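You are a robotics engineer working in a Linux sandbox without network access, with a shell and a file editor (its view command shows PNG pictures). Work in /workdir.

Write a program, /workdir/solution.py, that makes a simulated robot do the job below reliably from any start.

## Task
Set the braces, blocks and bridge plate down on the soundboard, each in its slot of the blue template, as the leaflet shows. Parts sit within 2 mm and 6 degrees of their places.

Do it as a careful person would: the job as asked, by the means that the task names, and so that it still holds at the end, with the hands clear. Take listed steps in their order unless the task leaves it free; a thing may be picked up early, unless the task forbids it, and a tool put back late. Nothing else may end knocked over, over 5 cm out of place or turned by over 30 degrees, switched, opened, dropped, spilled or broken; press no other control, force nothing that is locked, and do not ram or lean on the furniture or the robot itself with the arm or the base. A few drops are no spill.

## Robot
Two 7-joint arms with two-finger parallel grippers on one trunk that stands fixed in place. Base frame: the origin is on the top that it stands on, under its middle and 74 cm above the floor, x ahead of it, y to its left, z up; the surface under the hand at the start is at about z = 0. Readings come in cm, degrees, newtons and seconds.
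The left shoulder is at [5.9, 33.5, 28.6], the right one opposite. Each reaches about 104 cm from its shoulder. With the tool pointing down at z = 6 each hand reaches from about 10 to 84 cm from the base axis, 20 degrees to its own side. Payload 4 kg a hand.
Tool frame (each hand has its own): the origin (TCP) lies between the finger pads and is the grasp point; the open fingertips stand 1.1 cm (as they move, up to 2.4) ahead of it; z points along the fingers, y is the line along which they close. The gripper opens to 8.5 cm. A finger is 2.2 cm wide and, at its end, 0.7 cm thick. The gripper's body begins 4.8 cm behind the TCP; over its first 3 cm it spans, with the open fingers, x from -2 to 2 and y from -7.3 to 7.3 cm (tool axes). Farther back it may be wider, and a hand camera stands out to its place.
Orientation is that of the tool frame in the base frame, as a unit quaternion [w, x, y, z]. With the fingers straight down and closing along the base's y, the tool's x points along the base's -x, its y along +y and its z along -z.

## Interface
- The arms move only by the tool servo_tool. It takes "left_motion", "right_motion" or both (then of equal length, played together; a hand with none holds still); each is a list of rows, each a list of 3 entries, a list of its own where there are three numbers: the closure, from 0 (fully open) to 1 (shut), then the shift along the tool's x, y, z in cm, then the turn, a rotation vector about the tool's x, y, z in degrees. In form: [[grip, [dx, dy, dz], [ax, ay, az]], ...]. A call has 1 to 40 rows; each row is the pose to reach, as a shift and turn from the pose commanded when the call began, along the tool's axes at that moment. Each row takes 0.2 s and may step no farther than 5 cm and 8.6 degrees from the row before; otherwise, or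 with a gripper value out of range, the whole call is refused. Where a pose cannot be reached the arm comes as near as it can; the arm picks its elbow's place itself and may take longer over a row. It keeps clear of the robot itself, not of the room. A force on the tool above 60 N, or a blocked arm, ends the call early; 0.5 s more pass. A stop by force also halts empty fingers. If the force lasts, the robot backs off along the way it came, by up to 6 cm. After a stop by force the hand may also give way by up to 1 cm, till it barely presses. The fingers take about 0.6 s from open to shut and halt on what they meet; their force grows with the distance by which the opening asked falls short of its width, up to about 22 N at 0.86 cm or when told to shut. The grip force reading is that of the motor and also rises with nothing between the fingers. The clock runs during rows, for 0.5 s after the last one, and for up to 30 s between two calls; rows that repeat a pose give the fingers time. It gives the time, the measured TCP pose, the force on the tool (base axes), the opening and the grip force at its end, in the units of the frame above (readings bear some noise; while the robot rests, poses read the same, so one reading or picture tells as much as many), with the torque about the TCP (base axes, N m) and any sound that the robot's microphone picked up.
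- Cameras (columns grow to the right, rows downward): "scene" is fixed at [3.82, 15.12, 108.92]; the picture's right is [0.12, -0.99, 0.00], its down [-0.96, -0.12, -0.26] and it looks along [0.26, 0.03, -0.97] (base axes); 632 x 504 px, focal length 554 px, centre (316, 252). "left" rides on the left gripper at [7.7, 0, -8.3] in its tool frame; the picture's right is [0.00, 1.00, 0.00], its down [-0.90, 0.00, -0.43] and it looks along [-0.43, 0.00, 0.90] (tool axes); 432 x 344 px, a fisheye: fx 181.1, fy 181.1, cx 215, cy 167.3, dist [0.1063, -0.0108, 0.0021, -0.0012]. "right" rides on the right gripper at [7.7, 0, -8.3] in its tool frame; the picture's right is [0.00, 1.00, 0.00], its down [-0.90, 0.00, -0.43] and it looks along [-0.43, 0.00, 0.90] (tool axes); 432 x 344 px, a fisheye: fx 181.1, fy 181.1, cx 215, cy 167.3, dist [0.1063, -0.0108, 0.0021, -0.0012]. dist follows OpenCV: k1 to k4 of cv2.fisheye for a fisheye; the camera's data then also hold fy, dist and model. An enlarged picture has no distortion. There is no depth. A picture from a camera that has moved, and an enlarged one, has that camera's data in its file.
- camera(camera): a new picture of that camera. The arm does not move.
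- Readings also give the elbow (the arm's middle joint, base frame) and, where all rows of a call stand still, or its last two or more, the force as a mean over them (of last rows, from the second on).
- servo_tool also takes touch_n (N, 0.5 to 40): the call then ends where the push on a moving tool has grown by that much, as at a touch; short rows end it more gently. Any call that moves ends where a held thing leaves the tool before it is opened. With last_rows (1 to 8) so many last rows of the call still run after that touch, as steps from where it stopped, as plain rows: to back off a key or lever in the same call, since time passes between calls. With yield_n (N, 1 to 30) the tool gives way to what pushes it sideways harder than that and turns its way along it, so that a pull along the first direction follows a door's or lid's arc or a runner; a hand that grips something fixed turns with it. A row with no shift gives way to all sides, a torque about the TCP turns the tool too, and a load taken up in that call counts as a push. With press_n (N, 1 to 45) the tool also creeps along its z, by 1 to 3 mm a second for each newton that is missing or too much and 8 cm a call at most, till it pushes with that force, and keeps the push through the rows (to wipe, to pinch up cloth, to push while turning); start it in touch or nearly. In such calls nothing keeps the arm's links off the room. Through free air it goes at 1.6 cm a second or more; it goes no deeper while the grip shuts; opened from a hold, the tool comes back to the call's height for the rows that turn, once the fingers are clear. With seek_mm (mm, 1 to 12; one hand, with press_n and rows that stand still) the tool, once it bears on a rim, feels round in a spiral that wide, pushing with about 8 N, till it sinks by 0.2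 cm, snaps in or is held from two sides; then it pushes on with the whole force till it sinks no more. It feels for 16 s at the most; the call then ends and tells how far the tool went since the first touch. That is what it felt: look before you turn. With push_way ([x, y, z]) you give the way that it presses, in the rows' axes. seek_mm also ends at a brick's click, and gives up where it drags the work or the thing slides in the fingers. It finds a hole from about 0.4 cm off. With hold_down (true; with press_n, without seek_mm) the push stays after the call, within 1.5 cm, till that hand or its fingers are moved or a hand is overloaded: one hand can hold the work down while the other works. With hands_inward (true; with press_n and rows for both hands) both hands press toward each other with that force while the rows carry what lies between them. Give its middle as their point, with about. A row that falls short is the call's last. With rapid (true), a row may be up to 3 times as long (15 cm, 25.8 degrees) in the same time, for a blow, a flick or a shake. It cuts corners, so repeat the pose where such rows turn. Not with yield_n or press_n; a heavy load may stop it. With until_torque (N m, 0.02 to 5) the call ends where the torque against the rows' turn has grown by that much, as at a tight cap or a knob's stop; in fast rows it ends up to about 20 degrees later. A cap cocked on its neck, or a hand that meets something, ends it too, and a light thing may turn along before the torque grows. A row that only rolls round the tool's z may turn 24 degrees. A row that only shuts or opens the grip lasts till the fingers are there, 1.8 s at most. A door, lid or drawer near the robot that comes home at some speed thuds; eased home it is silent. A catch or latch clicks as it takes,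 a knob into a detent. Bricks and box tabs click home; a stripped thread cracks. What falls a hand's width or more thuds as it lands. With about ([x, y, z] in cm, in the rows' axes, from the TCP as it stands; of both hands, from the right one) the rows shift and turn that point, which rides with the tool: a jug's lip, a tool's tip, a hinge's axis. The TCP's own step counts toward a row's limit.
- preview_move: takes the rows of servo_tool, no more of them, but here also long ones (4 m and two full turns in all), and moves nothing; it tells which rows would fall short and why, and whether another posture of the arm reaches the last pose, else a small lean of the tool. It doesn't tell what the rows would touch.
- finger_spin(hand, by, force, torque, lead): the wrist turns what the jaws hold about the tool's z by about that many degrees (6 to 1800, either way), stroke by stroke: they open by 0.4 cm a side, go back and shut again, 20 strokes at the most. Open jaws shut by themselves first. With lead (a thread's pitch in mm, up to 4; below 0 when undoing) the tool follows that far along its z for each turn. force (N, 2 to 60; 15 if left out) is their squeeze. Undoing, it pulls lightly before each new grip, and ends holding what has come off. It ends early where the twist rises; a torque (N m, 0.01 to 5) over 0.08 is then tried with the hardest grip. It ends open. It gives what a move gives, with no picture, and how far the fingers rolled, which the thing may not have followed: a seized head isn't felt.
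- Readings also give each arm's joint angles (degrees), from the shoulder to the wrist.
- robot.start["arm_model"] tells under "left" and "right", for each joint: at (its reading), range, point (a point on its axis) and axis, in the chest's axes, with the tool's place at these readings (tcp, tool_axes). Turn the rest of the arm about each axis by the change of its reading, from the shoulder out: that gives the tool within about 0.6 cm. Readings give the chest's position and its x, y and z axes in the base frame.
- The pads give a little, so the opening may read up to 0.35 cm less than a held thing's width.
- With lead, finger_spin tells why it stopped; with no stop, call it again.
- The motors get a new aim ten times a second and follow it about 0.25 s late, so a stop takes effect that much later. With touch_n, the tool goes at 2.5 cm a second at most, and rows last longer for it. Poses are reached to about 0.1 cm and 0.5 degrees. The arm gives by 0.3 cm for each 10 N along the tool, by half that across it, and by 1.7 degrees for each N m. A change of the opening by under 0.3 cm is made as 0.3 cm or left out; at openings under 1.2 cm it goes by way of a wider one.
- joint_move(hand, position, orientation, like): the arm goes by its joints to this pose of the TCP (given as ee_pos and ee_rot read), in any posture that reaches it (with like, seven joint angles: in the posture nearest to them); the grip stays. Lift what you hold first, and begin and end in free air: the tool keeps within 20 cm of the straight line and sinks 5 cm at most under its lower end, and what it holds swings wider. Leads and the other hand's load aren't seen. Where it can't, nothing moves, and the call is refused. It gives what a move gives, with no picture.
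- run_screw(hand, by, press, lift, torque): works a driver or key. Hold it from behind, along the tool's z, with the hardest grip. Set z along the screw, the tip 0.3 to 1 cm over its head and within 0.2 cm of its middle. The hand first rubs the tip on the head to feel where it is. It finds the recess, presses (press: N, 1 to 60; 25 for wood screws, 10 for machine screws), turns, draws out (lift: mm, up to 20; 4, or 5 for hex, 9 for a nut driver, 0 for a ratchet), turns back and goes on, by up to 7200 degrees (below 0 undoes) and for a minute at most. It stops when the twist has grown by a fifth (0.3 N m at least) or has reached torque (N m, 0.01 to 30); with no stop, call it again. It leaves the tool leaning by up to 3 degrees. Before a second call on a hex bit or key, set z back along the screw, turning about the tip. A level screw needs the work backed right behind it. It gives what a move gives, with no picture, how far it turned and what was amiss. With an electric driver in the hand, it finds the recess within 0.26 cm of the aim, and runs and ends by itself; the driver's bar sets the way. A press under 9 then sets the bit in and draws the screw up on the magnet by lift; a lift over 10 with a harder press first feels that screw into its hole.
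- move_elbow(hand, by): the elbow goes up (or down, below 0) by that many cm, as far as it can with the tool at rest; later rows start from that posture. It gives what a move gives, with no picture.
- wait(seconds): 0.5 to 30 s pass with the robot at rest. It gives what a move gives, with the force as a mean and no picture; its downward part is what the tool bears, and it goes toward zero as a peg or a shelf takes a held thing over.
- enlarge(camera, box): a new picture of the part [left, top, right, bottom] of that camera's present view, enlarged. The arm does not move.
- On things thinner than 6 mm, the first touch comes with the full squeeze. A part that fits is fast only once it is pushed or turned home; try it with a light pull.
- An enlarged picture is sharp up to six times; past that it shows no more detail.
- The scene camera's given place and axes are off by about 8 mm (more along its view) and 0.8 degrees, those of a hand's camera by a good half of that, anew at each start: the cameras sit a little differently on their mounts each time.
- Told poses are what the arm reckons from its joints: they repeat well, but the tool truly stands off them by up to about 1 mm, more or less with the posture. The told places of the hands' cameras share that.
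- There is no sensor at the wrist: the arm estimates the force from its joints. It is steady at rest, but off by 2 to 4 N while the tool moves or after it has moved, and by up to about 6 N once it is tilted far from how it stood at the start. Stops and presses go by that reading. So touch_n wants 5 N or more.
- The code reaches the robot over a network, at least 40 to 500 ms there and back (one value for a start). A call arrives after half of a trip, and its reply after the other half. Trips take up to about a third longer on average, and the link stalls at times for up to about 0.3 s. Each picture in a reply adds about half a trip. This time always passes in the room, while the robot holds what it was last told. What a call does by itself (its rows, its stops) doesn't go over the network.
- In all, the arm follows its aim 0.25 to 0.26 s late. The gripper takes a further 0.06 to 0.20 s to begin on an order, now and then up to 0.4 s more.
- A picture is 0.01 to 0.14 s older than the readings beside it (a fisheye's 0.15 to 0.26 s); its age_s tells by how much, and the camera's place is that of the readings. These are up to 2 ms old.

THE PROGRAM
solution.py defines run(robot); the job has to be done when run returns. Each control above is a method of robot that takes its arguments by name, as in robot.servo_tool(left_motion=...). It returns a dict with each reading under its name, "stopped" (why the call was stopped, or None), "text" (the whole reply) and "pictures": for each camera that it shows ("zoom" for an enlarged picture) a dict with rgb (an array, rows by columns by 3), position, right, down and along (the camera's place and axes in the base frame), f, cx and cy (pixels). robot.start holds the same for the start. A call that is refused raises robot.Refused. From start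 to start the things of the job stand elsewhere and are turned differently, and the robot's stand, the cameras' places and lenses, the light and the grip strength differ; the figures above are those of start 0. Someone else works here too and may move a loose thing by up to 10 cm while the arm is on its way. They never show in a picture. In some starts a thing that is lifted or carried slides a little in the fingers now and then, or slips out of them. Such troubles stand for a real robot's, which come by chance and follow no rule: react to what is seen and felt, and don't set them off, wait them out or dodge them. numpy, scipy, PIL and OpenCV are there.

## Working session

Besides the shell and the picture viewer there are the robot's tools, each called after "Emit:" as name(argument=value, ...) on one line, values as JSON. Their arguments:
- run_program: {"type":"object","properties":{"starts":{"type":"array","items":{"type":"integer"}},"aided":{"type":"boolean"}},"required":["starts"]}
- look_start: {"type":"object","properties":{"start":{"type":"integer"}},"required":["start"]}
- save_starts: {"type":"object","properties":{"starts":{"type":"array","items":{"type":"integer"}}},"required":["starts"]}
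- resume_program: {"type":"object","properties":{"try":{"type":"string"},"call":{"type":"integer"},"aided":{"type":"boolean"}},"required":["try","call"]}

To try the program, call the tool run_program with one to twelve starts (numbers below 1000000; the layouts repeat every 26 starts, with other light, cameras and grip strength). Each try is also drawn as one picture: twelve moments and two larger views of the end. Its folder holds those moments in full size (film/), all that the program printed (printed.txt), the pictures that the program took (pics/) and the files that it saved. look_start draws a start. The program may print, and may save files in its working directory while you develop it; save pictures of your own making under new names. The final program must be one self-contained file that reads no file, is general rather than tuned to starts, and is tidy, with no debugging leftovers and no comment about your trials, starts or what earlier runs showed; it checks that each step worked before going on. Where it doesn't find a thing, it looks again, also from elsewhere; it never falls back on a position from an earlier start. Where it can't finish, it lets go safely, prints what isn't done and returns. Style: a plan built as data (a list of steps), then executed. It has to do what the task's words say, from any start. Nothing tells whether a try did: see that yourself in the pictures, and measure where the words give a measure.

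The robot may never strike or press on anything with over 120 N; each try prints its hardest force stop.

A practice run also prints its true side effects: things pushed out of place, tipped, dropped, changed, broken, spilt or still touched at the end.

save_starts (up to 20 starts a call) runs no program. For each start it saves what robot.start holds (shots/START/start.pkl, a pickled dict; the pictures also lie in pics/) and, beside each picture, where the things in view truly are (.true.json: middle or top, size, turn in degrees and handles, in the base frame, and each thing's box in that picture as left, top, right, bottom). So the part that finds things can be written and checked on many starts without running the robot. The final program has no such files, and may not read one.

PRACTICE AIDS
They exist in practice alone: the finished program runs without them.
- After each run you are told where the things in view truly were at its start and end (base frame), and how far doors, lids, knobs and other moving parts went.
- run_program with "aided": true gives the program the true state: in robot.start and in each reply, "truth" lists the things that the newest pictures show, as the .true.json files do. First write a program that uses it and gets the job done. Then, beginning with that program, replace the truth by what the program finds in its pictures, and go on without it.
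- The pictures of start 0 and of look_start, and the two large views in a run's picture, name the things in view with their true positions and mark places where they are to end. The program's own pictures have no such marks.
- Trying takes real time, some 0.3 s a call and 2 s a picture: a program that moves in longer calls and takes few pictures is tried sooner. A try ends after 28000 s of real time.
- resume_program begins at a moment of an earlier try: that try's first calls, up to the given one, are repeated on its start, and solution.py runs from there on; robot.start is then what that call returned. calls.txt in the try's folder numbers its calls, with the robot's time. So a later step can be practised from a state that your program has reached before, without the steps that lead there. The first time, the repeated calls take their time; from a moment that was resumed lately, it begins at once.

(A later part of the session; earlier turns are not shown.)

View /tmp/a.png

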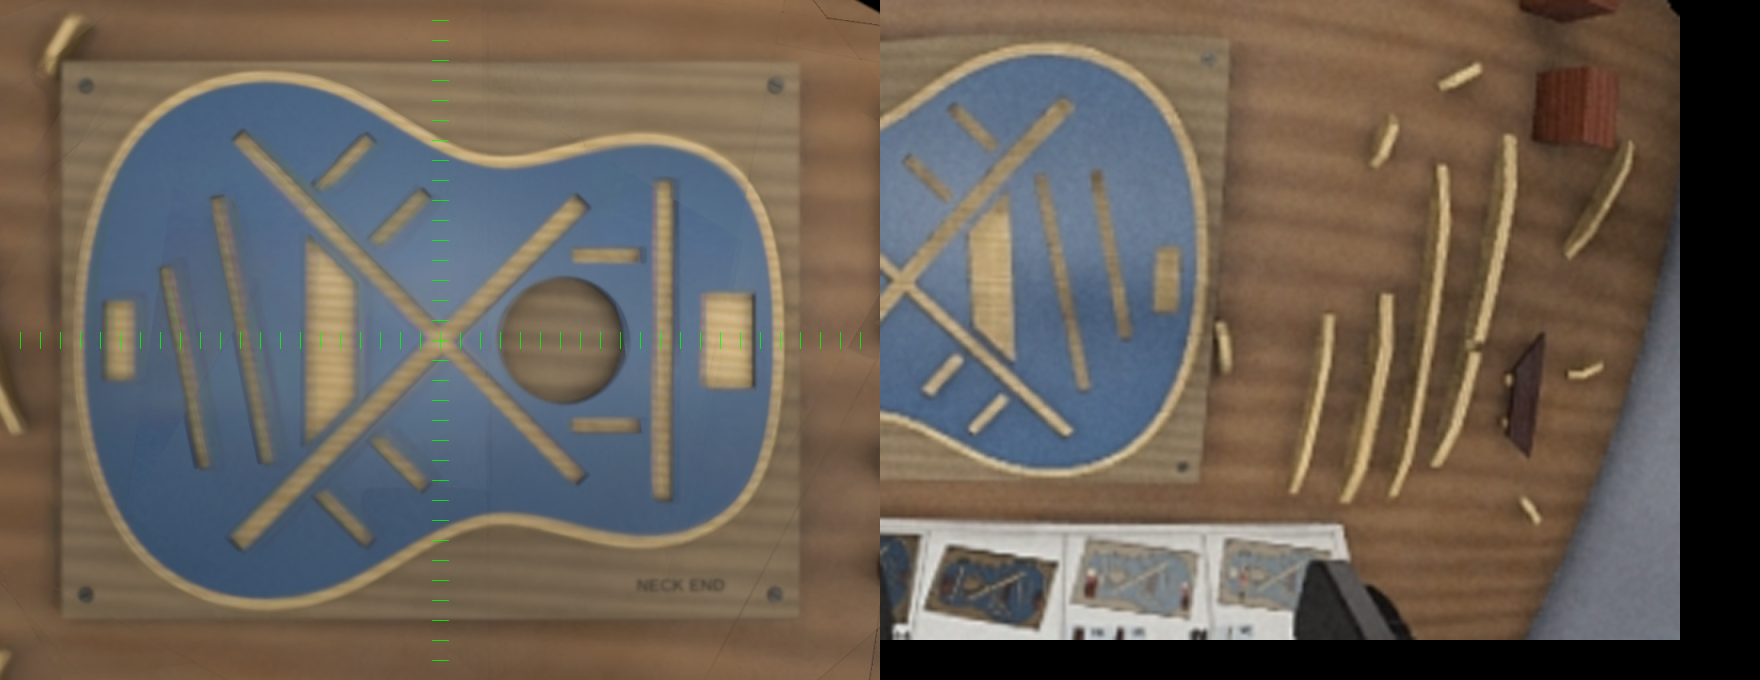

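```bash
cd /workdir; ls; ls runs dev src; wc -l src/*; cat src/10_geometry.py src/20_model.py
```

```text
dev
pics
runs
shots
solution.py
src
start0
dev:
__pycache__
ba.py
boards.pkl
build.sh
kin.py
mont.py
offline.py
outline.py
ov.py
rect.py
side.py
survey_run.py
top.py
truth.pkl

runs:
002_start1
004_start0
005_start0
006_start0
007_start0
008_start0
009_start3
010_start0
010_start2
010_start3

src:
10_geometry.py
20_model.py
30_arm.py
40_vision.py
50_room.py
60_hand.py
70_grasp.py
80_job.py
  118 src/10_geometry.py
  131 src/20_model.py
  133 src/30_arm.py
  182 src/40_vision.py
  114 src/50_room.py
   82 src/60_hand.py
   94 src/70_grasp.py
   53 src/80_job.py
  907 total
"""Braces a guitar soundboard: every part goes into its slot of the blue template.

Lengths are in cm, angles in degrees; a pose is a 4 x 4 matrix in the base frame.
The hand cameras are calibrated on the template, the parts are found by colour and
measured by their edges, and each one is lined up with its slot as the camera sees both.
"""
import functools
import itertools
from dataclasses import dataclass, field

import cv2
import numpy as np
from scipy.interpolate import CubicSpline
from scipy.spatial.distance import cdist
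from scipy.spatial.transform import Rotation


# ---------------------------------------------------------------- geometry

def rot(turn):
    """The rotation matrix of a rotation vector."""
    return cv2.Rodrigues(np.radians(np.asarray(turn, float)))[0]


def turn_of(matrix):
    """The rotation vector of a rotation matrix or a pose."""
    return Rotation.from_matrix(matrix[:3, :3]).as_rotvec(degrees=True)


def pose(shift=(0, 0, 0), turn=(0, 0, 0)):
    out = np.eye(4)
    out[:3, :3], out[:3, 3] = rot(turn), shift
    return out


def flat(x, y, z, yaw):
    return pose((x, y, z), (0, 0, yaw))


def from_axes(origin, axes):
    out = np.eye(4)
    out[:3, :3], out[:3, 3] = Rotation.from_matrix(np.transpose(axes)).as_matrix(), origin
    return out


def inv(frame):
    out = np.eye(4)
    out[:3, :3], out[:3, 3] = frame[:3, :3].T, -frame[:3, 3] @ frame[:3, :3]
    return out


def move(frame, points):
    return np.asarray(points) @ frame[:3, :3].T + frame[:3, 3]


def local(frame, points):
    return (np.asarray(points) - frame[:3, 3]) @ frame[:3, :3]


def shifted(frame, shift):
    return pose(shift) @ frame


def raised(frame, by):
    return shifted(frame, (0, 0, by))


def between(a, b, share):
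    """The pose that far along the straight way from a to b."""
    step = inv(a) @ b
    return a @ pose(step[:3, 3] * share, turn_of(step) * share)


def heading(vector):
    return np.degrees(np.arctan2(vector[1], vector[0]))


def wrap(angle, period=360):
    return (angle + period / 2) % period - period / 2


def unit(vectors):
    return vectors / np.maximum(np.linalg.norm(vectors, axis=-1, keepdims=True), 1e-9)


def gap_between(a, b):
    """How far two poses are apart: distance and angle."""
    return np.linalg.norm(a[:3, 3] - b[:3, 3]), np.linalg.norm(turn_of(inv(a) @ b))


def along_sides(polygon, spacing, margin):
    """Points on the sides of a closed polygon, clear of its corners, and the sides' directions."""
    points, ways = [], []
    for a, b in zip(polygon, np.roll(polygon, -1, axis=0)):
        length = np.linalg.norm(b - a)
        if length > 2 * margin:
            runs = np.linspace(margin, length - margin, max(3, int(length / spacing)))
            points += [a + unit(b - a) * run for run in runs]
            ways += [unit(b - a)] * len(runs)
    return np.array(points), np.array(ways)


def robust_fit(errors, start, spread, scale, rounds=4):
    """Gauss-Newton on errors(x), with outliers weighed down and a prior of `spread` about zero."""
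    x = np.array(start, float)
    first = errors(x)
    slopes = np.array([(errors(x + 1e-4 * step) - first) / 1e-4 for step in np.eye(len(x))]).T
    prior = np.diag(1 / np.square(spread))
    for _ in range(rounds):
        miss = errors(x)
        weight = 1 / (scale ** 2 + miss ** 2)
        x -= np.linalg.solve(slopes.T @ (slopes * weight[:, None]) + prior,
                             slopes.T @ (weight * miss) + prior @ x)
    return x


POINTING_DOWN = pose(turn=(0, 180, 0))
HALF_TURN = pose(turn=(0, 0, 180))


# ---------------------------------------------------------------- the parts and the template

TEMPLATE_TOP = 1.85
SLOT_DEPTH = 0.4
SLOT_PLAY = 0.05
NOTCH_X = 2.26
REST_SIZE = (4.4, 3.2, 0.8)


@dataclass(eq=False)
class Shape:
    """A kind of part. Its frame lies in the middle of the underside, with x along it and z up."""
    name: str
    corners: np.ndarray      # the first four go round the underside
    pale: bool               # spruce, or else a dark wood
    tip_height: float        # where the fingertips take it, over the underside
    reversible: bool = True  # fits its slot either way round
    notch_z: float = 0       # the height of the middle of its notch, which lies at NOTCH_X

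    @property
    def size(self):
        return np.ptp(self.corners, axis=0)


def rectangle(length, width, z):
    return np.array([(x * length / 2, y * width / 2, z) for x, y in ((-1, -1), (1, -1), (1, 1), (-1, 1))])


def cuboid(length, width, height):
    return np.vstack([rectangle(length, width, 0), rectangle(length, width, height)])


def brace(name, length, width, height, notch_z=0):
    ridge = rectangle(length - 2 * min(0.22 * length, 3.5), width, height)
    return Shape(name, np.vstack([cuboid(length, width, 0.6), ridge]), True, 0.6, not notch_z, notch_z)


PLATE = Shape("bridge plate", np.array([(x, y, z) for z in (0, 0.5) for x, y in
                                        ((-2.8, -1.2), (2.8, -1.2), (5.2, 1.2), (-5.2, 1.2))]),
              pale=False, tip_height=0.22, reversible=False)
SHORT_BRACE = brace("short brace", 3.4, 0.6, 1.3)
WIDE_BRACE = brace("wide cross brace", 23.8, 0.9, 1.5, notch_z=1.1)
SLIM_BRACE = brace("slim cross brace", 23.8, 0.7, 1.5, notch_z=0.35)
LONG_TONE_BAR = brace("long tone bar", 13.26, 0.6, 1.4)
SHORT_TONE_BAR = brace("short tone bar", 10.0, 0.6, 1.4)
TRANSVERSE_BAR = brace("transverse bar", 15.6, 0.9, 1.7)
TAIL_BLOCK = Shape("tail block", cuboid(3.8, 1.4, 5), pale=False, tip_height=2.2)
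NECK_BLOCK = Shape("neck block", cuboid(4.6, 2.6, 5), pale=False, tip_height=2.2)


@dataclass(eq=False)
class Step:
    """A part and its slot. The template's frame lies on top at the crossing, x toward the neck."""
    shape: Shape
    x: float
    y: float
    yaw: float

    @property
    def seat(self):
        return flat(self.x, self.y, -SLOT_DEPTH, self.yaw)

    @property
    def rim(self):
        corners = self.shape.corners[:4]
        ahead, behind = (unit(np.roll(corners, by, axis=0) - corners) for by in (-1, 1))
        outward = -(ahead + behind) / np.cross(ahead, behind)[:, 2:]
        return move(raised(self.seat, SLOT_DEPTH), corners + SLOT_PLAY * outward)


# In the order of the leaflet.
PLAN = [
    Step(PLATE, -5.407, 0, 90),
    Step(SHORT_BRACE, 8.06, 4.16, 0),
    Step(SHORT_BRACE, 8.06, -4.16, 0),
    Step(SHORT_BRACE, -2.024, 5.99, 45),
    Step(SHORT_BRACE, -4.726, 8.694, 45),
    Step(SHORT_BRACE, -2.024, -5.99, -45),
    Step(SHORT_BRACE, -4.726, -8.694, -45),
    Step(WIDE_BRACE, -1.6, -1.6, 45),
    Step(SLIM_BRACE, -1.6, 1.6, -45),
    Step(LONG_TONE_BAR, -9.71, 0.5, 101.31),
    Step(SHORT_TONE_BAR, -12.51, -1.3, 101.53),
    Step(TRANSVERSE_BAR, 10.915, 0, 90),
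    Step(TAIL_BLOCK, -15.815, 0, 90),
    Step(NECK_BLOCK, 14.12, 0, 90),
]

BOARD_FOOT, BOARD_SIZE = pose((-0.5, 0, -TEMPLATE_TOP)), (36.8, 28.2, TEMPLATE_TOP)
HALF_OUTLINE = [(16.2, 0), (16.0, 3.6), (15.05, 7.1), (12.04, 9.21), (8.78, 9.46), (5.41, 8.73), (2.16, 8.47), (-1.09, 9.73), (-4.02, 11.44), (-7.19, 12.49), (-10.59, 12.39), (-13.7, 10.95), (-15.73, 8.47), (-17.06, 5.04), (-17.25, 0)]


def template_outline():
    """Clockwise, so that the blue lies to the right of it, as of the slots' rims."""
    knots = [(x, -y, 0) for x, y in HALF_OUTLINE] + [(x, y, 0) for x, y in HALF_OUTLINE[-2::-1]]
    curve = CubicSpline(np.linspace(0, 1, len(knots)), knots, bc_type="periodic")
    return curve(np.linspace(0, 1, 240, endpoint=False))


OUTLINE = template_outline()
SOUNDHOLE = np.array([move(flat(5.91, 0, 0, angle), (3.1, 0, 0)) for angle in range(0, 360, 8)])


def template_edges():
    """Points on the edges of the blue, and the edges' directions."""
    runs = [along_sides(step.rim, 0.3, 0.18) for step in PLAN]
    runs += [(curve, unit(np.roll(curve, -1, axis=0) - np.roll(curve, 1, axis=0)))
             for curve in (OUTLINE, SOUNDHOLE)]
    points, ways = (np.vstack(column) for column in zip(*runs))
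    off_crossing = np.linalg.norm(points, axis=1) > 0.9
    return points[off_crossing], ways[off_crossing]


TEMPLATE_EDGES = template_edges()


@dataclass(eq=False)
class Part:
    shape: Shape
    frame: np.ndarray
    facing_known: bool = False

    @property
    def corners(self):
        return move(self.frame, self.shape.corners)

    @property
    def middle(self):
        return move(self.frame, (0, 0, self.shape.size[2] / 2))
```

```bash
cd /workdir; cat src/30_arm.py src/40_vision.py
```

```text
# ---------------------------------------------------------------- the robot's shape

FULL_OPENING = 8.5
PAD_WIDTH = 2.2
LENS = np.array((7.7, 0, -8.3))
PARKING = np.array((0, -20, 0, 75, 0, 90, 0.0))  # high over its own foot, out of the other arm's way


def tip_reach(opening):
    """How far the fingertips stand ahead of the TCP: they swing on a parallel linkage."""
    return np.sqrt(5.715 ** 2 - (opening / 2 - 0.49) ** 2) - 3.265


def beads(a, b, radius, spacing=None):
    """Spheres (x, y, z, radius) along a line."""
    count = int(np.linalg.norm(np.subtract(b, a)) / (spacing or radius * 0.7)) + 2
    return np.c_[np.linspace(a, b, count), np.full(count, radius)]


def placed(frames, spheres):
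    """The spheres, riding on one pose or on each of many."""
    centres = spheres[:, :3] @ np.swapaxes(frames[..., :3, :3], -1, -2) + frames[..., None, :3, 3]
    return np.concatenate([centres, np.broadcast_to(spheres[:, 3:], centres[..., :1].shape)], axis=-1)


@functools.cache
def hand_shape(opening):
    """Spheres that fill the gripper and its cameras, in the tool frame."""
    half, tip = opening / 2, tip_reach(opening)
    swing = np.arcsin(3.76 / 5.715) - np.arcsin((half - 0.49) / 5.715) - np.radians(6.8)
    knuckle = (3.06 + 3.17 * np.cos(swing), -8.35 + 3.17 * np.sin(swing))
    joint = (half + 2.55, tip - 5.1)
    finger = [beads((-1.05, half + out, tip - up), (1.05, half + out, tip - up), 0.05, 0.6)
              for out in (0.05, 0.7) for up in (0.05, 0.6, 1.2, 1.8)]
    for x in (-0.6, 0.6):
        finger += [beads((x, half + 0.8, tip - 2.6), (x, *joint), 0.8, 0.8),
                   beads((x, *joint), (x, *knuckle), 0.85, 0.8),
                   beads((x, *knuckle), (x, 3.06, -8.35), 0.8, 1.2),
                   beads((2 * x, half + 0.8, tip - 3.6), (2 * x, 1.3, -7.7), 0.8, 1.5)]
    finger = np.vstack(finger)
    return np.vstack([finger, finger * (1, -1, 1, 1),
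                      beads((0, -1.8, -6.8), (0, 1.8, -6.8), 2.0),
                      beads((0, 0, -10.5), (0, 0, -17), 4.0),
                      beads((5.3, -2.8, -15.1), (5.3, 2.8, -15.1), 2.1),
                      beads((4.0, 0, -11.5), (7.0, 0, -10.5), 1.2),
                      [(8.7, 0, -10, 2.3)]])


def part_shape(shape):
    """Spheres along the edges of a part's two sides."""
    rings = [shape.corners[:4], shape.corners[-4:]]
    points = np.vstack([along_sides(ring, 1.0, 0)[0] for ring in rings])
    return np.c_[points, np.zeros(len(points))]


HAND_ROUGHLY = np.array([(0, 0, -1, 4.5), (0, -4, -6, 4), (0, 4, -6, 4), (2, 0, -14, 6.5), (8, 0, -10, 3)])
CAMERA_POST = np.vstack([beads((0, 0, 0), (0, 0, 8), 5.2, 2), beads((0, 0, 12), (-22, 0, 100), 3.0, 3),
                         beads((-10, -1.5, 12), (6.6, -1.5, 12), 1.8, 2), beads((-10, 1.5, 12), (6.6, 1.5, 12), 1.8, 2)])


class Chain:
    """The joints of one arm."""

    def __init__(self, model, chest):
        self.zero = np.array(model["at"], float)
        self.points = move(chest, model["point"])
        self.axes = unit(np.array(model["axis"]) @ chest[:3, :3].T)
        self.tool = chest @ from_axes(model["tcp"], model["tool_axes"])
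        self.range = np.array(model["range"], float)
        self.shoulder = np.r_[self.points[0, :2], self.points[1, 2]]
        self.upper, self.fore = (np.linalg.norm(self.points[a] - self.points[a + 2]) for a in (1, 3))
        self.hand = np.linalg.norm(self.tool[:3, 3] - self.points[5])
        foot = self.shoulder * (1, 1, 0)
        self.column = np.vstack([beads(foot, foot + (0, 0, 17), 4.8, 1.7),
                                 beads(foot - (1.5, 0, 0), foot - (1.5, 0, -9), 4.2, 3),
                                 beads(foot + (0, 0, 21), self.shoulder, 6.0)])

    def forward(self, angles):
        """The tool's pose, and a point and the axis of each joint; for one posture or many."""
        turns = np.subtract(angles, self.zero)[..., None] * self.axes
        links = np.zeros(turns.shape[:-1] + (4, 4))
        links[..., :3, :3] = Rotation.from_rotvec(turns.reshape(-1, 3), True).as_matrix().reshape(turns.shape + (3,))
        links[..., :3, 3] = self.points - (links[..., :3, :3] @ self.points[..., None])[..., 0]
        links[..., 3, 3] = 1
        for joint in range(1, 7):
            links[..., joint, :, :] = links[..., joint - 1, :, :] @ links[..., joint, :, :]
        points = (links[..., :3, :3] @ self.points[..., None])[..., 0] + links[..., :3, 3]
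        return links[..., 6, :, :] @ self.tool, points, (links[..., :3, :3] @ self.axes[..., None])[..., 0]

    def slack(self, angles):
        """The least distance of a joint from the end of its range."""
        return min((angles - self.range[:, 0]).min(), (self.range[:, 1] - angles).min())

    def follow(self, goal, angles):
        """The posture next to `angles`, with the same swivel, that puts the tool at `goal`; or None."""
        angles, free = np.array(angles, float), [0, 1, 3, 4, 5, 6]
        for _ in range(15):
            tool, points, axes = self.forward(angles)
            miss = np.r_[goal[:3, 3] - tool[:3, 3], np.radians(turn_of(goal @ inv(tool))) * 30]
            if np.linalg.norm(miss) < 0.03:
                return angles
            slopes = np.c_[np.cross(axes, tool[:3, 3] - points), axes * 30].T[:, free]
            step = np.degrees(slopes.T @ np.linalg.solve(slopes @ slopes.T + np.eye(6), miss))
            angles[free] += step * min(1, 30 / abs(step).max())
        return None

    def posture(self, goal, swivel=0):
        """An elbow-up posture for `goal`, well within the joints' ranges; or None."""
        reach = goal[:3, 3] - self.hand * goal[:3, 2] - self.shoulder
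        span = np.linalg.norm(reach)
        cosine = (span ** 2 - self.upper ** 2 - self.fore ** 2) / (2 * self.upper * self.fore)
        if not np.cos(np.radians(self.range[3, 1] - 2)) < cosine < 0.96:
            return None
        bend = np.degrees(np.arccos(cosine))
        lift = np.degrees(np.arcsin(reach[2] / span) + np.arccos(
            (span ** 2 + self.upper ** 2 - self.fore ** 2) / (2 * span * self.upper)))
        angles = np.array([heading(reach) * self.axes[0, 2], 90 - lift, swivel, bend, 0, 90 + lift - bend, 0])
        tool, _, axes = self.forward(angles)
        angles[6] = heading((inv(tool) @ goal)[:2, 0]) * np.sign(axes[6] @ tool[:3, 2])
        angles = self.follow(goal, angles)
        return None if angles is None or self.slack(wrap(angles)) < 3 else wrap(angles)

    def body(self, angles, riding):
        """Spheres of the upper arm, forearm and wrist, and of what rides on the tool, for each posture."""
        tools, points, _ = self.forward(np.atleast_2d(angles))
        links = []
        for a, b, shares, radius in ((1, 3, np.linspace(0.5, 1, 5), 6.3), (3, 5, np.linspace(0, 1, 8), 5.0),
                                     (5, 6, np.linspace(0, 1, 7), 4.3)):
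            centres = points[:, a, None] + shares[:, None] * (points[:, b] - points[:, a])[:, None]
            links.append(np.dstack([centres, np.full(centres.shape[:2], radius)]))
        return np.concatenate(links + [placed(tools, riding)], axis=1)


# ---------------------------------------------------------------- pictures

TABLE_COLOUR = np.float32((1.27, 1, 0.75))


class Camera:
    """How a camera truly sits against its told pose, and its colour cast."""

    def __init__(self, picture):
        self.offset = np.eye(4)
        rgb = cv2.blur(picture["rgb"], (5, 5)).reshape(-1, 3).astype(np.float32)
        red, green, blue = rgb.T
        wood = rgb[(red > 60) & (red < 245) & (red > 1.35 * blue) & (red > 1.15 * green)]
        cast = np.median(wood / wood[:, 1:2], axis=0) if len(wood) > 200 else TABLE_COLOUR
        self.gains = TABLE_COLOUR / cast


class View:
    """A hand's picture, with its colour cast taken out."""

    def __init__(self, picture, camera, tool):
        self.picture, self.camera, self.tool = picture, camera, tool
        self.told = from_axes(move(tool, LENS), [picture["right"], picture["down"], picture["along"]])
        self.rgb = cv2.GaussianBlur(picture["rgb"] * camera.gains, (0, 0), 0.6)

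    @property
    def eye(self):
        return self.told @ self.camera.offset

    def pixels(self, rays):
        """Where points in the camera's frame show."""
        lens = self.picture
        if lens.get("model") == "fisheye":
            side = np.linalg.norm(rays[..., :2], axis=-1, keepdims=True) + 1e-9
            angle = np.arctan2(side, rays[..., 2:])
            offsets = rays[..., :2] / side * angle * np.polyval([*lens["dist"][::-1], 1], angle ** 2)
        else:
            offsets = rays[..., :2] / np.maximum(rays[..., 2:], 1e-3)
        return offsets * lens["f"] + (lens["cx"], lens["cy"])

    def project(self, points):
        return self.pixels(local(self.eye, points))

    def holds(self, pixels):
        return ((pixels > 1) & (pixels < np.subtract(self.rgb.shape[1::-1], 2))).all(axis=-1)

    def colours(self, pixels):
        """The colours at a 2D array of pixels; black outside the picture."""
        return cv2.remap(self.rgb, pixels.clip(-9, 9999).astype(np.float32), None, cv2.INTER_LINEAR)


def is_blue(rgb):
    return (rgb[..., 2] > 1.08 * rgb[..., 0] + 3) & (rgb[..., 1] > rgb[..., 0])


def is_wood(rgb):
    return rgb[..., 0] > 1.25 * rgb[..., 2] + 6


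def blueness(rgb):
    """About zero on all woods."""
    return rgb[..., 2] - 0.62 * rgb[..., 0]


def paleness(rgb):
    """Zero on the table, also in shade or glare; above on spruce, below on the dark woods."""
    return rgb @ np.float32((-0.47, 1, -0.54)) / (rgb.mean(axis=-1) + 10)


def floor_grid(cell, z=0.0):
    """Points on a level plane over all of the table that can be reached; x by rows, y by columns."""
    x, y = np.meshgrid(np.arange(-25, 95, cell), np.arange(-75, 110, cell), indexing="ij")
    return np.dstack([x, y, np.full_like(x, z)])


@dataclass
class Edges:
    """Points of a model, and where across its edges a view shows them."""
    view: View
    points: np.ndarray
    pixels: np.ndarray
    normals: np.ndarray  # in cm a pixel

    def errors(self, frame, eye):
        return ((self.view.pixels(local(eye, move(frame, self.points))) - self.pixels) * self.normals).sum(axis=1)


def trace(view, frame, points, ways, reach, tone, accept):
    """Looks for edges within `reach`: the tone steps up to the right of their ways.

    accept(inner, outer) judges the colours on both sides.
    """
    spots = move(frame, points)
    pixels = view.project(spots)
    along = unit(view.project(move(frame, points + 0.01 * ways)) - pixels)
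    across = along[:, ::-1] * (-1, 1)
    scale = view.picture["f"] / np.maximum(local(view.eye, spots)[:, 2], 1)
    steps = np.linspace(-1, 1, 33)
    spans = np.maximum(reach * scale, 3.5)
    lines = pixels[:, None] + (across * spans[:, None])[:, None] * steps[:, None]
    colours = np.mean([view.colours(lines + along[:, None] * side) for side in (-1, 0, 1)], axis=0)
    tones = tone(colours)
    rise = tones - (tones[:, :5].mean(axis=1) + tones[:, -5:].mean(axis=1))[:, None] / 2
    last = np.minimum(32 - np.argmax(rise[:, ::-1] < 0, axis=1), 31)
    low, high = (rise[np.arange(len(rise)), last + by] for by in (0, 1))
    found = steps[last] - low / np.maximum(high - low, 1e-6) / 16
    good = (view.holds(lines).all(axis=1) & (abs(found) < 0.75)
            & accept(colours[:, :5].mean(axis=1), colours[:, -5:].mean(axis=1)))
    return Edges(view, points[good], (pixels + across * (found * spans)[:, None])[good],
                 (across / scale[:, None])[good])


def wood_on_blue(inner, outer):
    return is_blue(outer) & (blueness(inner) < 0.3 * blueness(outer))


def uncovered(view, spots, solids):
    """Which spots none of the convex solids, given by their corners, comes near in the picture."""
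    mask = np.zeros(view.rgb.shape[:2], np.uint8)
    for corners in solids:
        if local(view.eye, corners)[:, 2].min() > 0.5:
            cv2.fillConvexPoly(mask, cv2.convexHull(view.project(corners).round().astype(np.int32)), 1)
    return cv2.remap(cv2.dilate(mask, None, iterations=4), view.project(spots)[None].astype(np.float32),
                     None, cv2.INTER_NEAREST)[0] == 0


# ---------------------------------------------------------------- seeing the template

def spot_template(views):
    """The template's rough pose, from the pattern of blue and wood; None where no view shows it."""
    cell, half = 0.4, 56
    grid = floor_grid(cell, TEMPLATE_TOP)
    pattern = np.zeros((2 * half + 1, 2 * half + 1), np.float32)
    cells = [(curve[:, 1::-1] / cell + half).round().astype(np.int32)
             for curve in [OUTLINE * 1.1, OUTLINE, SOUNDHOLE] + [step.rim for step in PLAN]]
    for index, polygon in enumerate(cells):
        cv2.fillPoly(pattern, [polygon], 1 if index == 1 else -2)
    pattern /= abs(pattern).sum()
    best = 0.3, None
    for view in views:
        colours = view.colours(view.project(grid))
        seen = is_blue(colours).astype(np.float32) - is_wood(colours)
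        for yaw in range(0, 360, 3):
            turned = cv2.warpAffine(pattern, cv2.getRotationMatrix2D((half, half), yaw, 1), pattern.shape)
            _, score, _, (column, row) = cv2.minMaxLoc(cv2.matchTemplate(seen, turned, cv2.TM_CCORR))
            if score > best[0]:
                best = score, flat(*grid[row + half, column + half], yaw)
    return best[1]


def trace_template(view, template, reach, solids):
    points, ways = TEMPLATE_EDGES
    free = uncovered(view, move(template, points), solids)
    return trace(view, template, points[free], ways[free], reach, blueness, wood_on_blue) if free.any() else None


def calibrate(views, template, solids):
    """Fits the camera's offset and the template's pose to views from several sides.

    Returns that pose, or None where the views do not agree.
    """
    camera = views[0].camera
    spread = np.r_[[0.4] * 3, [0.5] * 3, 2, 2, 4, ([0.04] * 3 + [0.08] * 3) * len(views)]
    x = np.zeros(len(spread))

    def frames(x):
        return [pose(own[:3]) @ template @ flat(x[6], x[7], 0, x[8]) @ pose(turn=own[3:])
                for own in x[9:].reshape(-1, 6)]

    def errors(x):
        return np.concatenate([edges.errors(frame, edges.view.told @ pose(x[:3], x[3:6]))
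                               for edges, frame in zip(traced, frames(x))])

    for reach in (1.2, 0.8, 0.5, 0.3, 0.25):
        camera.offset = pose(x[:3], x[3:6])
        traced = [trace_template(view, frame, reach, solids) for view, frame in zip(views, frames(x))]
        x = robust_fit(errors, x, spread, reach / 10)
    camera.offset = pose(x[:3], x[3:6])
    agree = np.median(abs(errors(x))) < 0.03 and min(len(edges.points) for edges in traced) > 80
    return template @ flat(x[6], x[7], 0, x[8]) if agree else None
```

```bash
cd /workdir; cat src/50_room.py src/60_hand.py
```

```text
# ---------------------------------------------------------------- what stands in the way

LEAFLET_LEAN = 0.45  # cm backward for each cm of height
TRAVEL_FLOOR = 5.5   # over the tallest part


class Walls:
    """The walls and the leaflet, taken to stand where the wood of the table is seen to end."""

    def __init__(self, views, template):
        grid = floor_grid(0.5)
        seen = np.any([is_wood(view.colours(view.project(grid))) for view in views], axis=0)
        _, labels = cv2.connectedComponents(cv2.morphologyEx(seen.astype(np.uint8), cv2.MORPH_OPEN, None))
        by_board = np.linalg.norm(grid - template[:3, 3], axis=2) < 18
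        table = labels == np.argmax(np.bincount(labels[by_board], minlength=2)[1:]) + 1
        askew = wrap(heading(template[:2, 0]), 90)
        self.sides = [self.side(grid[table], flat(0, 0, 0, askew + way)) for way in (0, 90, -90)]
        ends = np.where(table, grid[..., 0], -99).max(axis=0)
        ends = cv2.morphologyEx(ends[None], cv2.MORPH_CLOSE, np.ones((1, 5)))[0]
        inside = (ends > template[0, 3] + 10) & (grid[0, :, 1] < self.sides[1][1] - 6)
        self.leaflet = np.c_[ends, grid[0, :, 1]][inside][::2]

    @staticmethod
    def side(points, frame):
        """The line along the frame's x that the wood reaches over 12 cm at least: normal and offset."""
        ahead, aside, _ = local(frame, points).T
        strips = np.round(aside)
        return frame[:3, 0], sorted(ahead[strips == strip].max() for strip in np.unique(strips))[-12]

    def gaps(self, spheres):
        x, y, z, radius = spheres.T
        gaps = np.min([offset - spheres[:, :3] @ normal for normal, offset in self.sides], axis=0) - radius
        near = x + radius + 3 > self.leaflet[:, 0].min() + LEAFLET_LEAN * z
        ahead = self.leaflet[:, 0] + (LEAFLET_LEAN * z - x)[near, None]
        apart = np.hypot(np.maximum(ahead, 0) / np.hypot(1, LEAFLET_LEAN), self.leaflet[:, 1] - y[near, None])
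        gaps[near] = np.minimum(gaps[near], apart.min(axis=1) - radius[near])
        return gaps


def gaps_to_box(spheres, foot, size):
    """How far each sphere is from a box, given by the middle of its underside."""
    beyond = abs(local(foot, spheres[:, :3]) - (0, 0, size[2] / 2)) - np.divide(size, 2)
    return np.linalg.norm(np.maximum(beyond, 0), axis=1) + np.minimum(beyond.max(axis=1), 0) - spheres[:, 3]


def gaps_to_spheres(spheres, others):
    return (cdist(spheres[:, :3], others[:, :3]) - others[:, 3]).min(axis=1) - spheres[:, 3]


class Room:
    """All that is known to stand about. Its gaps are what is left over a safety margin."""

    def __init__(self, hands, template, walls):
        self.hands, self.template, self.walls = hands, template, walls
        self.fixed = np.vstack([CAMERA_POST] + [hand.chain.column for hand in hands])
        self.loose, self.seated, self.rest = [], {}, None

    @property
    def parts(self):
        return self.loose + list(self.seated.values())

    def other(self, hand):
        return self.hands[hand is self.hands[0]]

    def gap_to_furniture(self, spheres):
        return min(self.walls.gaps(spheres).min() - 0.8, gaps_to_spheres(spheres, self.fixed).min() - 0.5)

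    def gap_to_things(self, spheres, skip=None):
        low = spheres[spheres[:, 2] - spheres[:, 3] < 9]
        if not len(low):
            return 3.0
        boxes = [(part.frame, part.shape.size) for part in self.parts if part is not skip]
        boxes += [(self.template @ BOARD_FOOT, BOARD_SIZE)] + [(self.rest, REST_SIZE)] * (self.rest is not None)
        return min([gaps_to_box(low, *box).min() for box in boxes] + [(low[:, 2] - low[:, 3]).min()]) - 0.08

    def gap_in_travel(self, hand, postures):
        spheres = hand.chain.body(postures, hand.riding).reshape(-1, 4)
        other = self.other(hand)
        return min(self.gap_to_furniture(spheres), (spheres[:, 2] - spheres[:, 3]).min() - TRAVEL_FLOOR,
                   gaps_to_spheres(spheres, other.chain.body(other.angles, HAND_ROUGHLY)[0]).min() - 2)

    def route(self, hand, goal):
        """The postures by which the arm gets to the posture `goal` in straight joint moves; or None."""
        needed = min(1.0, self.gap_in_travel(hand, [hand.angles, goal])) - 0.25

        def free(a, b):
            postures = np.linspace(a, b, int(abs(a - b).max() / 2.5) + 2)
            return all(self.gap_in_travel(hand, postures[first::4]) > needed for first in (0, 2, 1, 3)
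                       if first < len(postures))

        def extended(ways, stop):
            nearest = sorted(ways, key=lambda way: abs(way[-1] - stop).max())[:2]
            return next((way + [stop] for way in ways[:1] + nearest if free(way[-1], stop)), None)

        if free(hand.angles, goal):
            return [goal]
        trees, chance = ([[hand.angles]], [[goal]]), np.random.default_rng(0)
        for attempt in range(900):
            share = chance.choice([0, 0.5, 1, chance.random()])
            stop = hand.angles + share * (goal - hand.angles) + chance.normal(0, min(6 + attempt / 8, 35), 7)
            if hand.chain.slack(stop) < 3 or stop[3] < 30 or self.gap_in_travel(hand, stop) < needed + 0.5:
                continue
            halves = [extended(tree, stop) for tree in trees]
            if all(halves):
                way = halves[0] + halves[1][-2::-1]
                for index in range(len(way) - 2, 0, -1):
                    if free(way[index - 1], way[index + 1]):
                        del way[index]
                return way[1:]
            for tree, half in zip(trees, halves):
                tree += [half] if half else []
        return None


# ---------------------------------------------------------------- driving a hand

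WIDE_BOX = [105, 0, 325, 205]  # of a hand's picture: all that the fingers leave clear


class Trouble(Exception):
    """Something did not go as it should; the step may be tried again."""


class Hand:
    """An arm with its gripper and camera, and the latest readings of it."""

    def __init__(self, robot, name):
        start = robot.start
        self.robot, self.name = robot, name
        self.chain = Chain(start["arm_model"][name], from_axes(start["chest position"], start["chest axes"]))
        self.camera = Camera(start["pictures"][name])
        self.calibrated = False
        self.asked = FULL_OPENING
        self.load, self.held = None, None  # the part in the hand, and its frame in the tool frame
        self.read(start)
        self.aim = self.tool

    def read(self, reply):
        axes = Rotation.from_quat(np.roll(reply[f"{self.name}_ee_rot"], -1)).as_matrix().T
        self.tool = from_axes(reply[f"{self.name}_ee_pos"], axes)
        self.angles = np.array(reply[f"{self.name}_joint angles"], float)
        self.opening = reply[f"{self.name}_gripper_width"]
        self.force = np.array(reply[f"{self.name}_force"], float)
        self.stopped = reply["stopped"]
        if self.stopped:
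            self.aim = self.tool

    @property
    def riding(self):
        """Spheres of the gripper and its load, in the tool frame."""
        spheres = hand_shape(round(self.opening, 1))
        return spheres if self.load is None else np.vstack([spheres, placed(self.held, part_shape(self.load.shape))])

    def play(self, poses, **options):
        """Goes through the poses, a row each. Returns whether the call ran to its end."""
        steps = [inv(self.aim) @ goal for goal in poses]
        rows = [[1 - self.asked / FULL_OPENING, step[:3, 3].tolist(), turn_of(step).tolist()] for step in steps]
        reply = self.robot.servo_tool(**{f"{self.name}_motion": rows}, **options)
        self.aim = poses[-1]
        self.read(reply)
        return not self.stopped

    def slide(self, goal, stride=1.5, **options):
        """Goes straight to `goal`, by `stride` cm a row at most."""
        distance, angle = gap_between(self.aim, goal)
        count = min(40, int(max(distance / stride, angle / 4)) + 1)
        return self.play([between(self.aim, goal, (row + 1) / count) for row in range(count)], **options)

    def set_opening(self, opening):
        self.asked = min(opening, FULL_OPENING)
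        self.play([self.aim])

    def swing(self, angles, goal):
        """Goes by the joints to the pose `goal` in the posture `angles`, in legs short enough to be straight."""
        count = int(abs(angles - self.angles)[:6].max() / 50) + 1
        for share, like in enumerate(np.linspace(self.angles, angles, count + 1)[1:], 1):
            aim = goal if share == count else self.chain.forward(like)[0]
            try:
                reply = self.robot.joint_move(
                    hand=self.name, position=aim[:3, 3].tolist(), like=like.tolist(),
                    orientation=np.roll(Rotation.from_matrix(aim[:3, :3]).as_quat(), 1).tolist())
            except self.robot.Refused as refusal:
                raise Trouble(f"the {self.name} arm refused a move: {refusal}")
            self.aim = aim
            self.read(reply)
            if self.stopped:
                raise Trouble(f"the {self.name} arm was stopped: {self.stopped}")

    def look(self, *boxes):
        """Comes to rest and takes an enlarged picture of each box, or the whole picture for None."""
        self.read(self.robot.wait(seconds=0.5))
        return [View(self.robot.enlarge(camera=self.name, box=box)["pictures"]["zoom"] if box else
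                     self.robot.camera(camera=self.name)["pictures"][self.name], self.camera, self.tool)
                for box in boxes]
```

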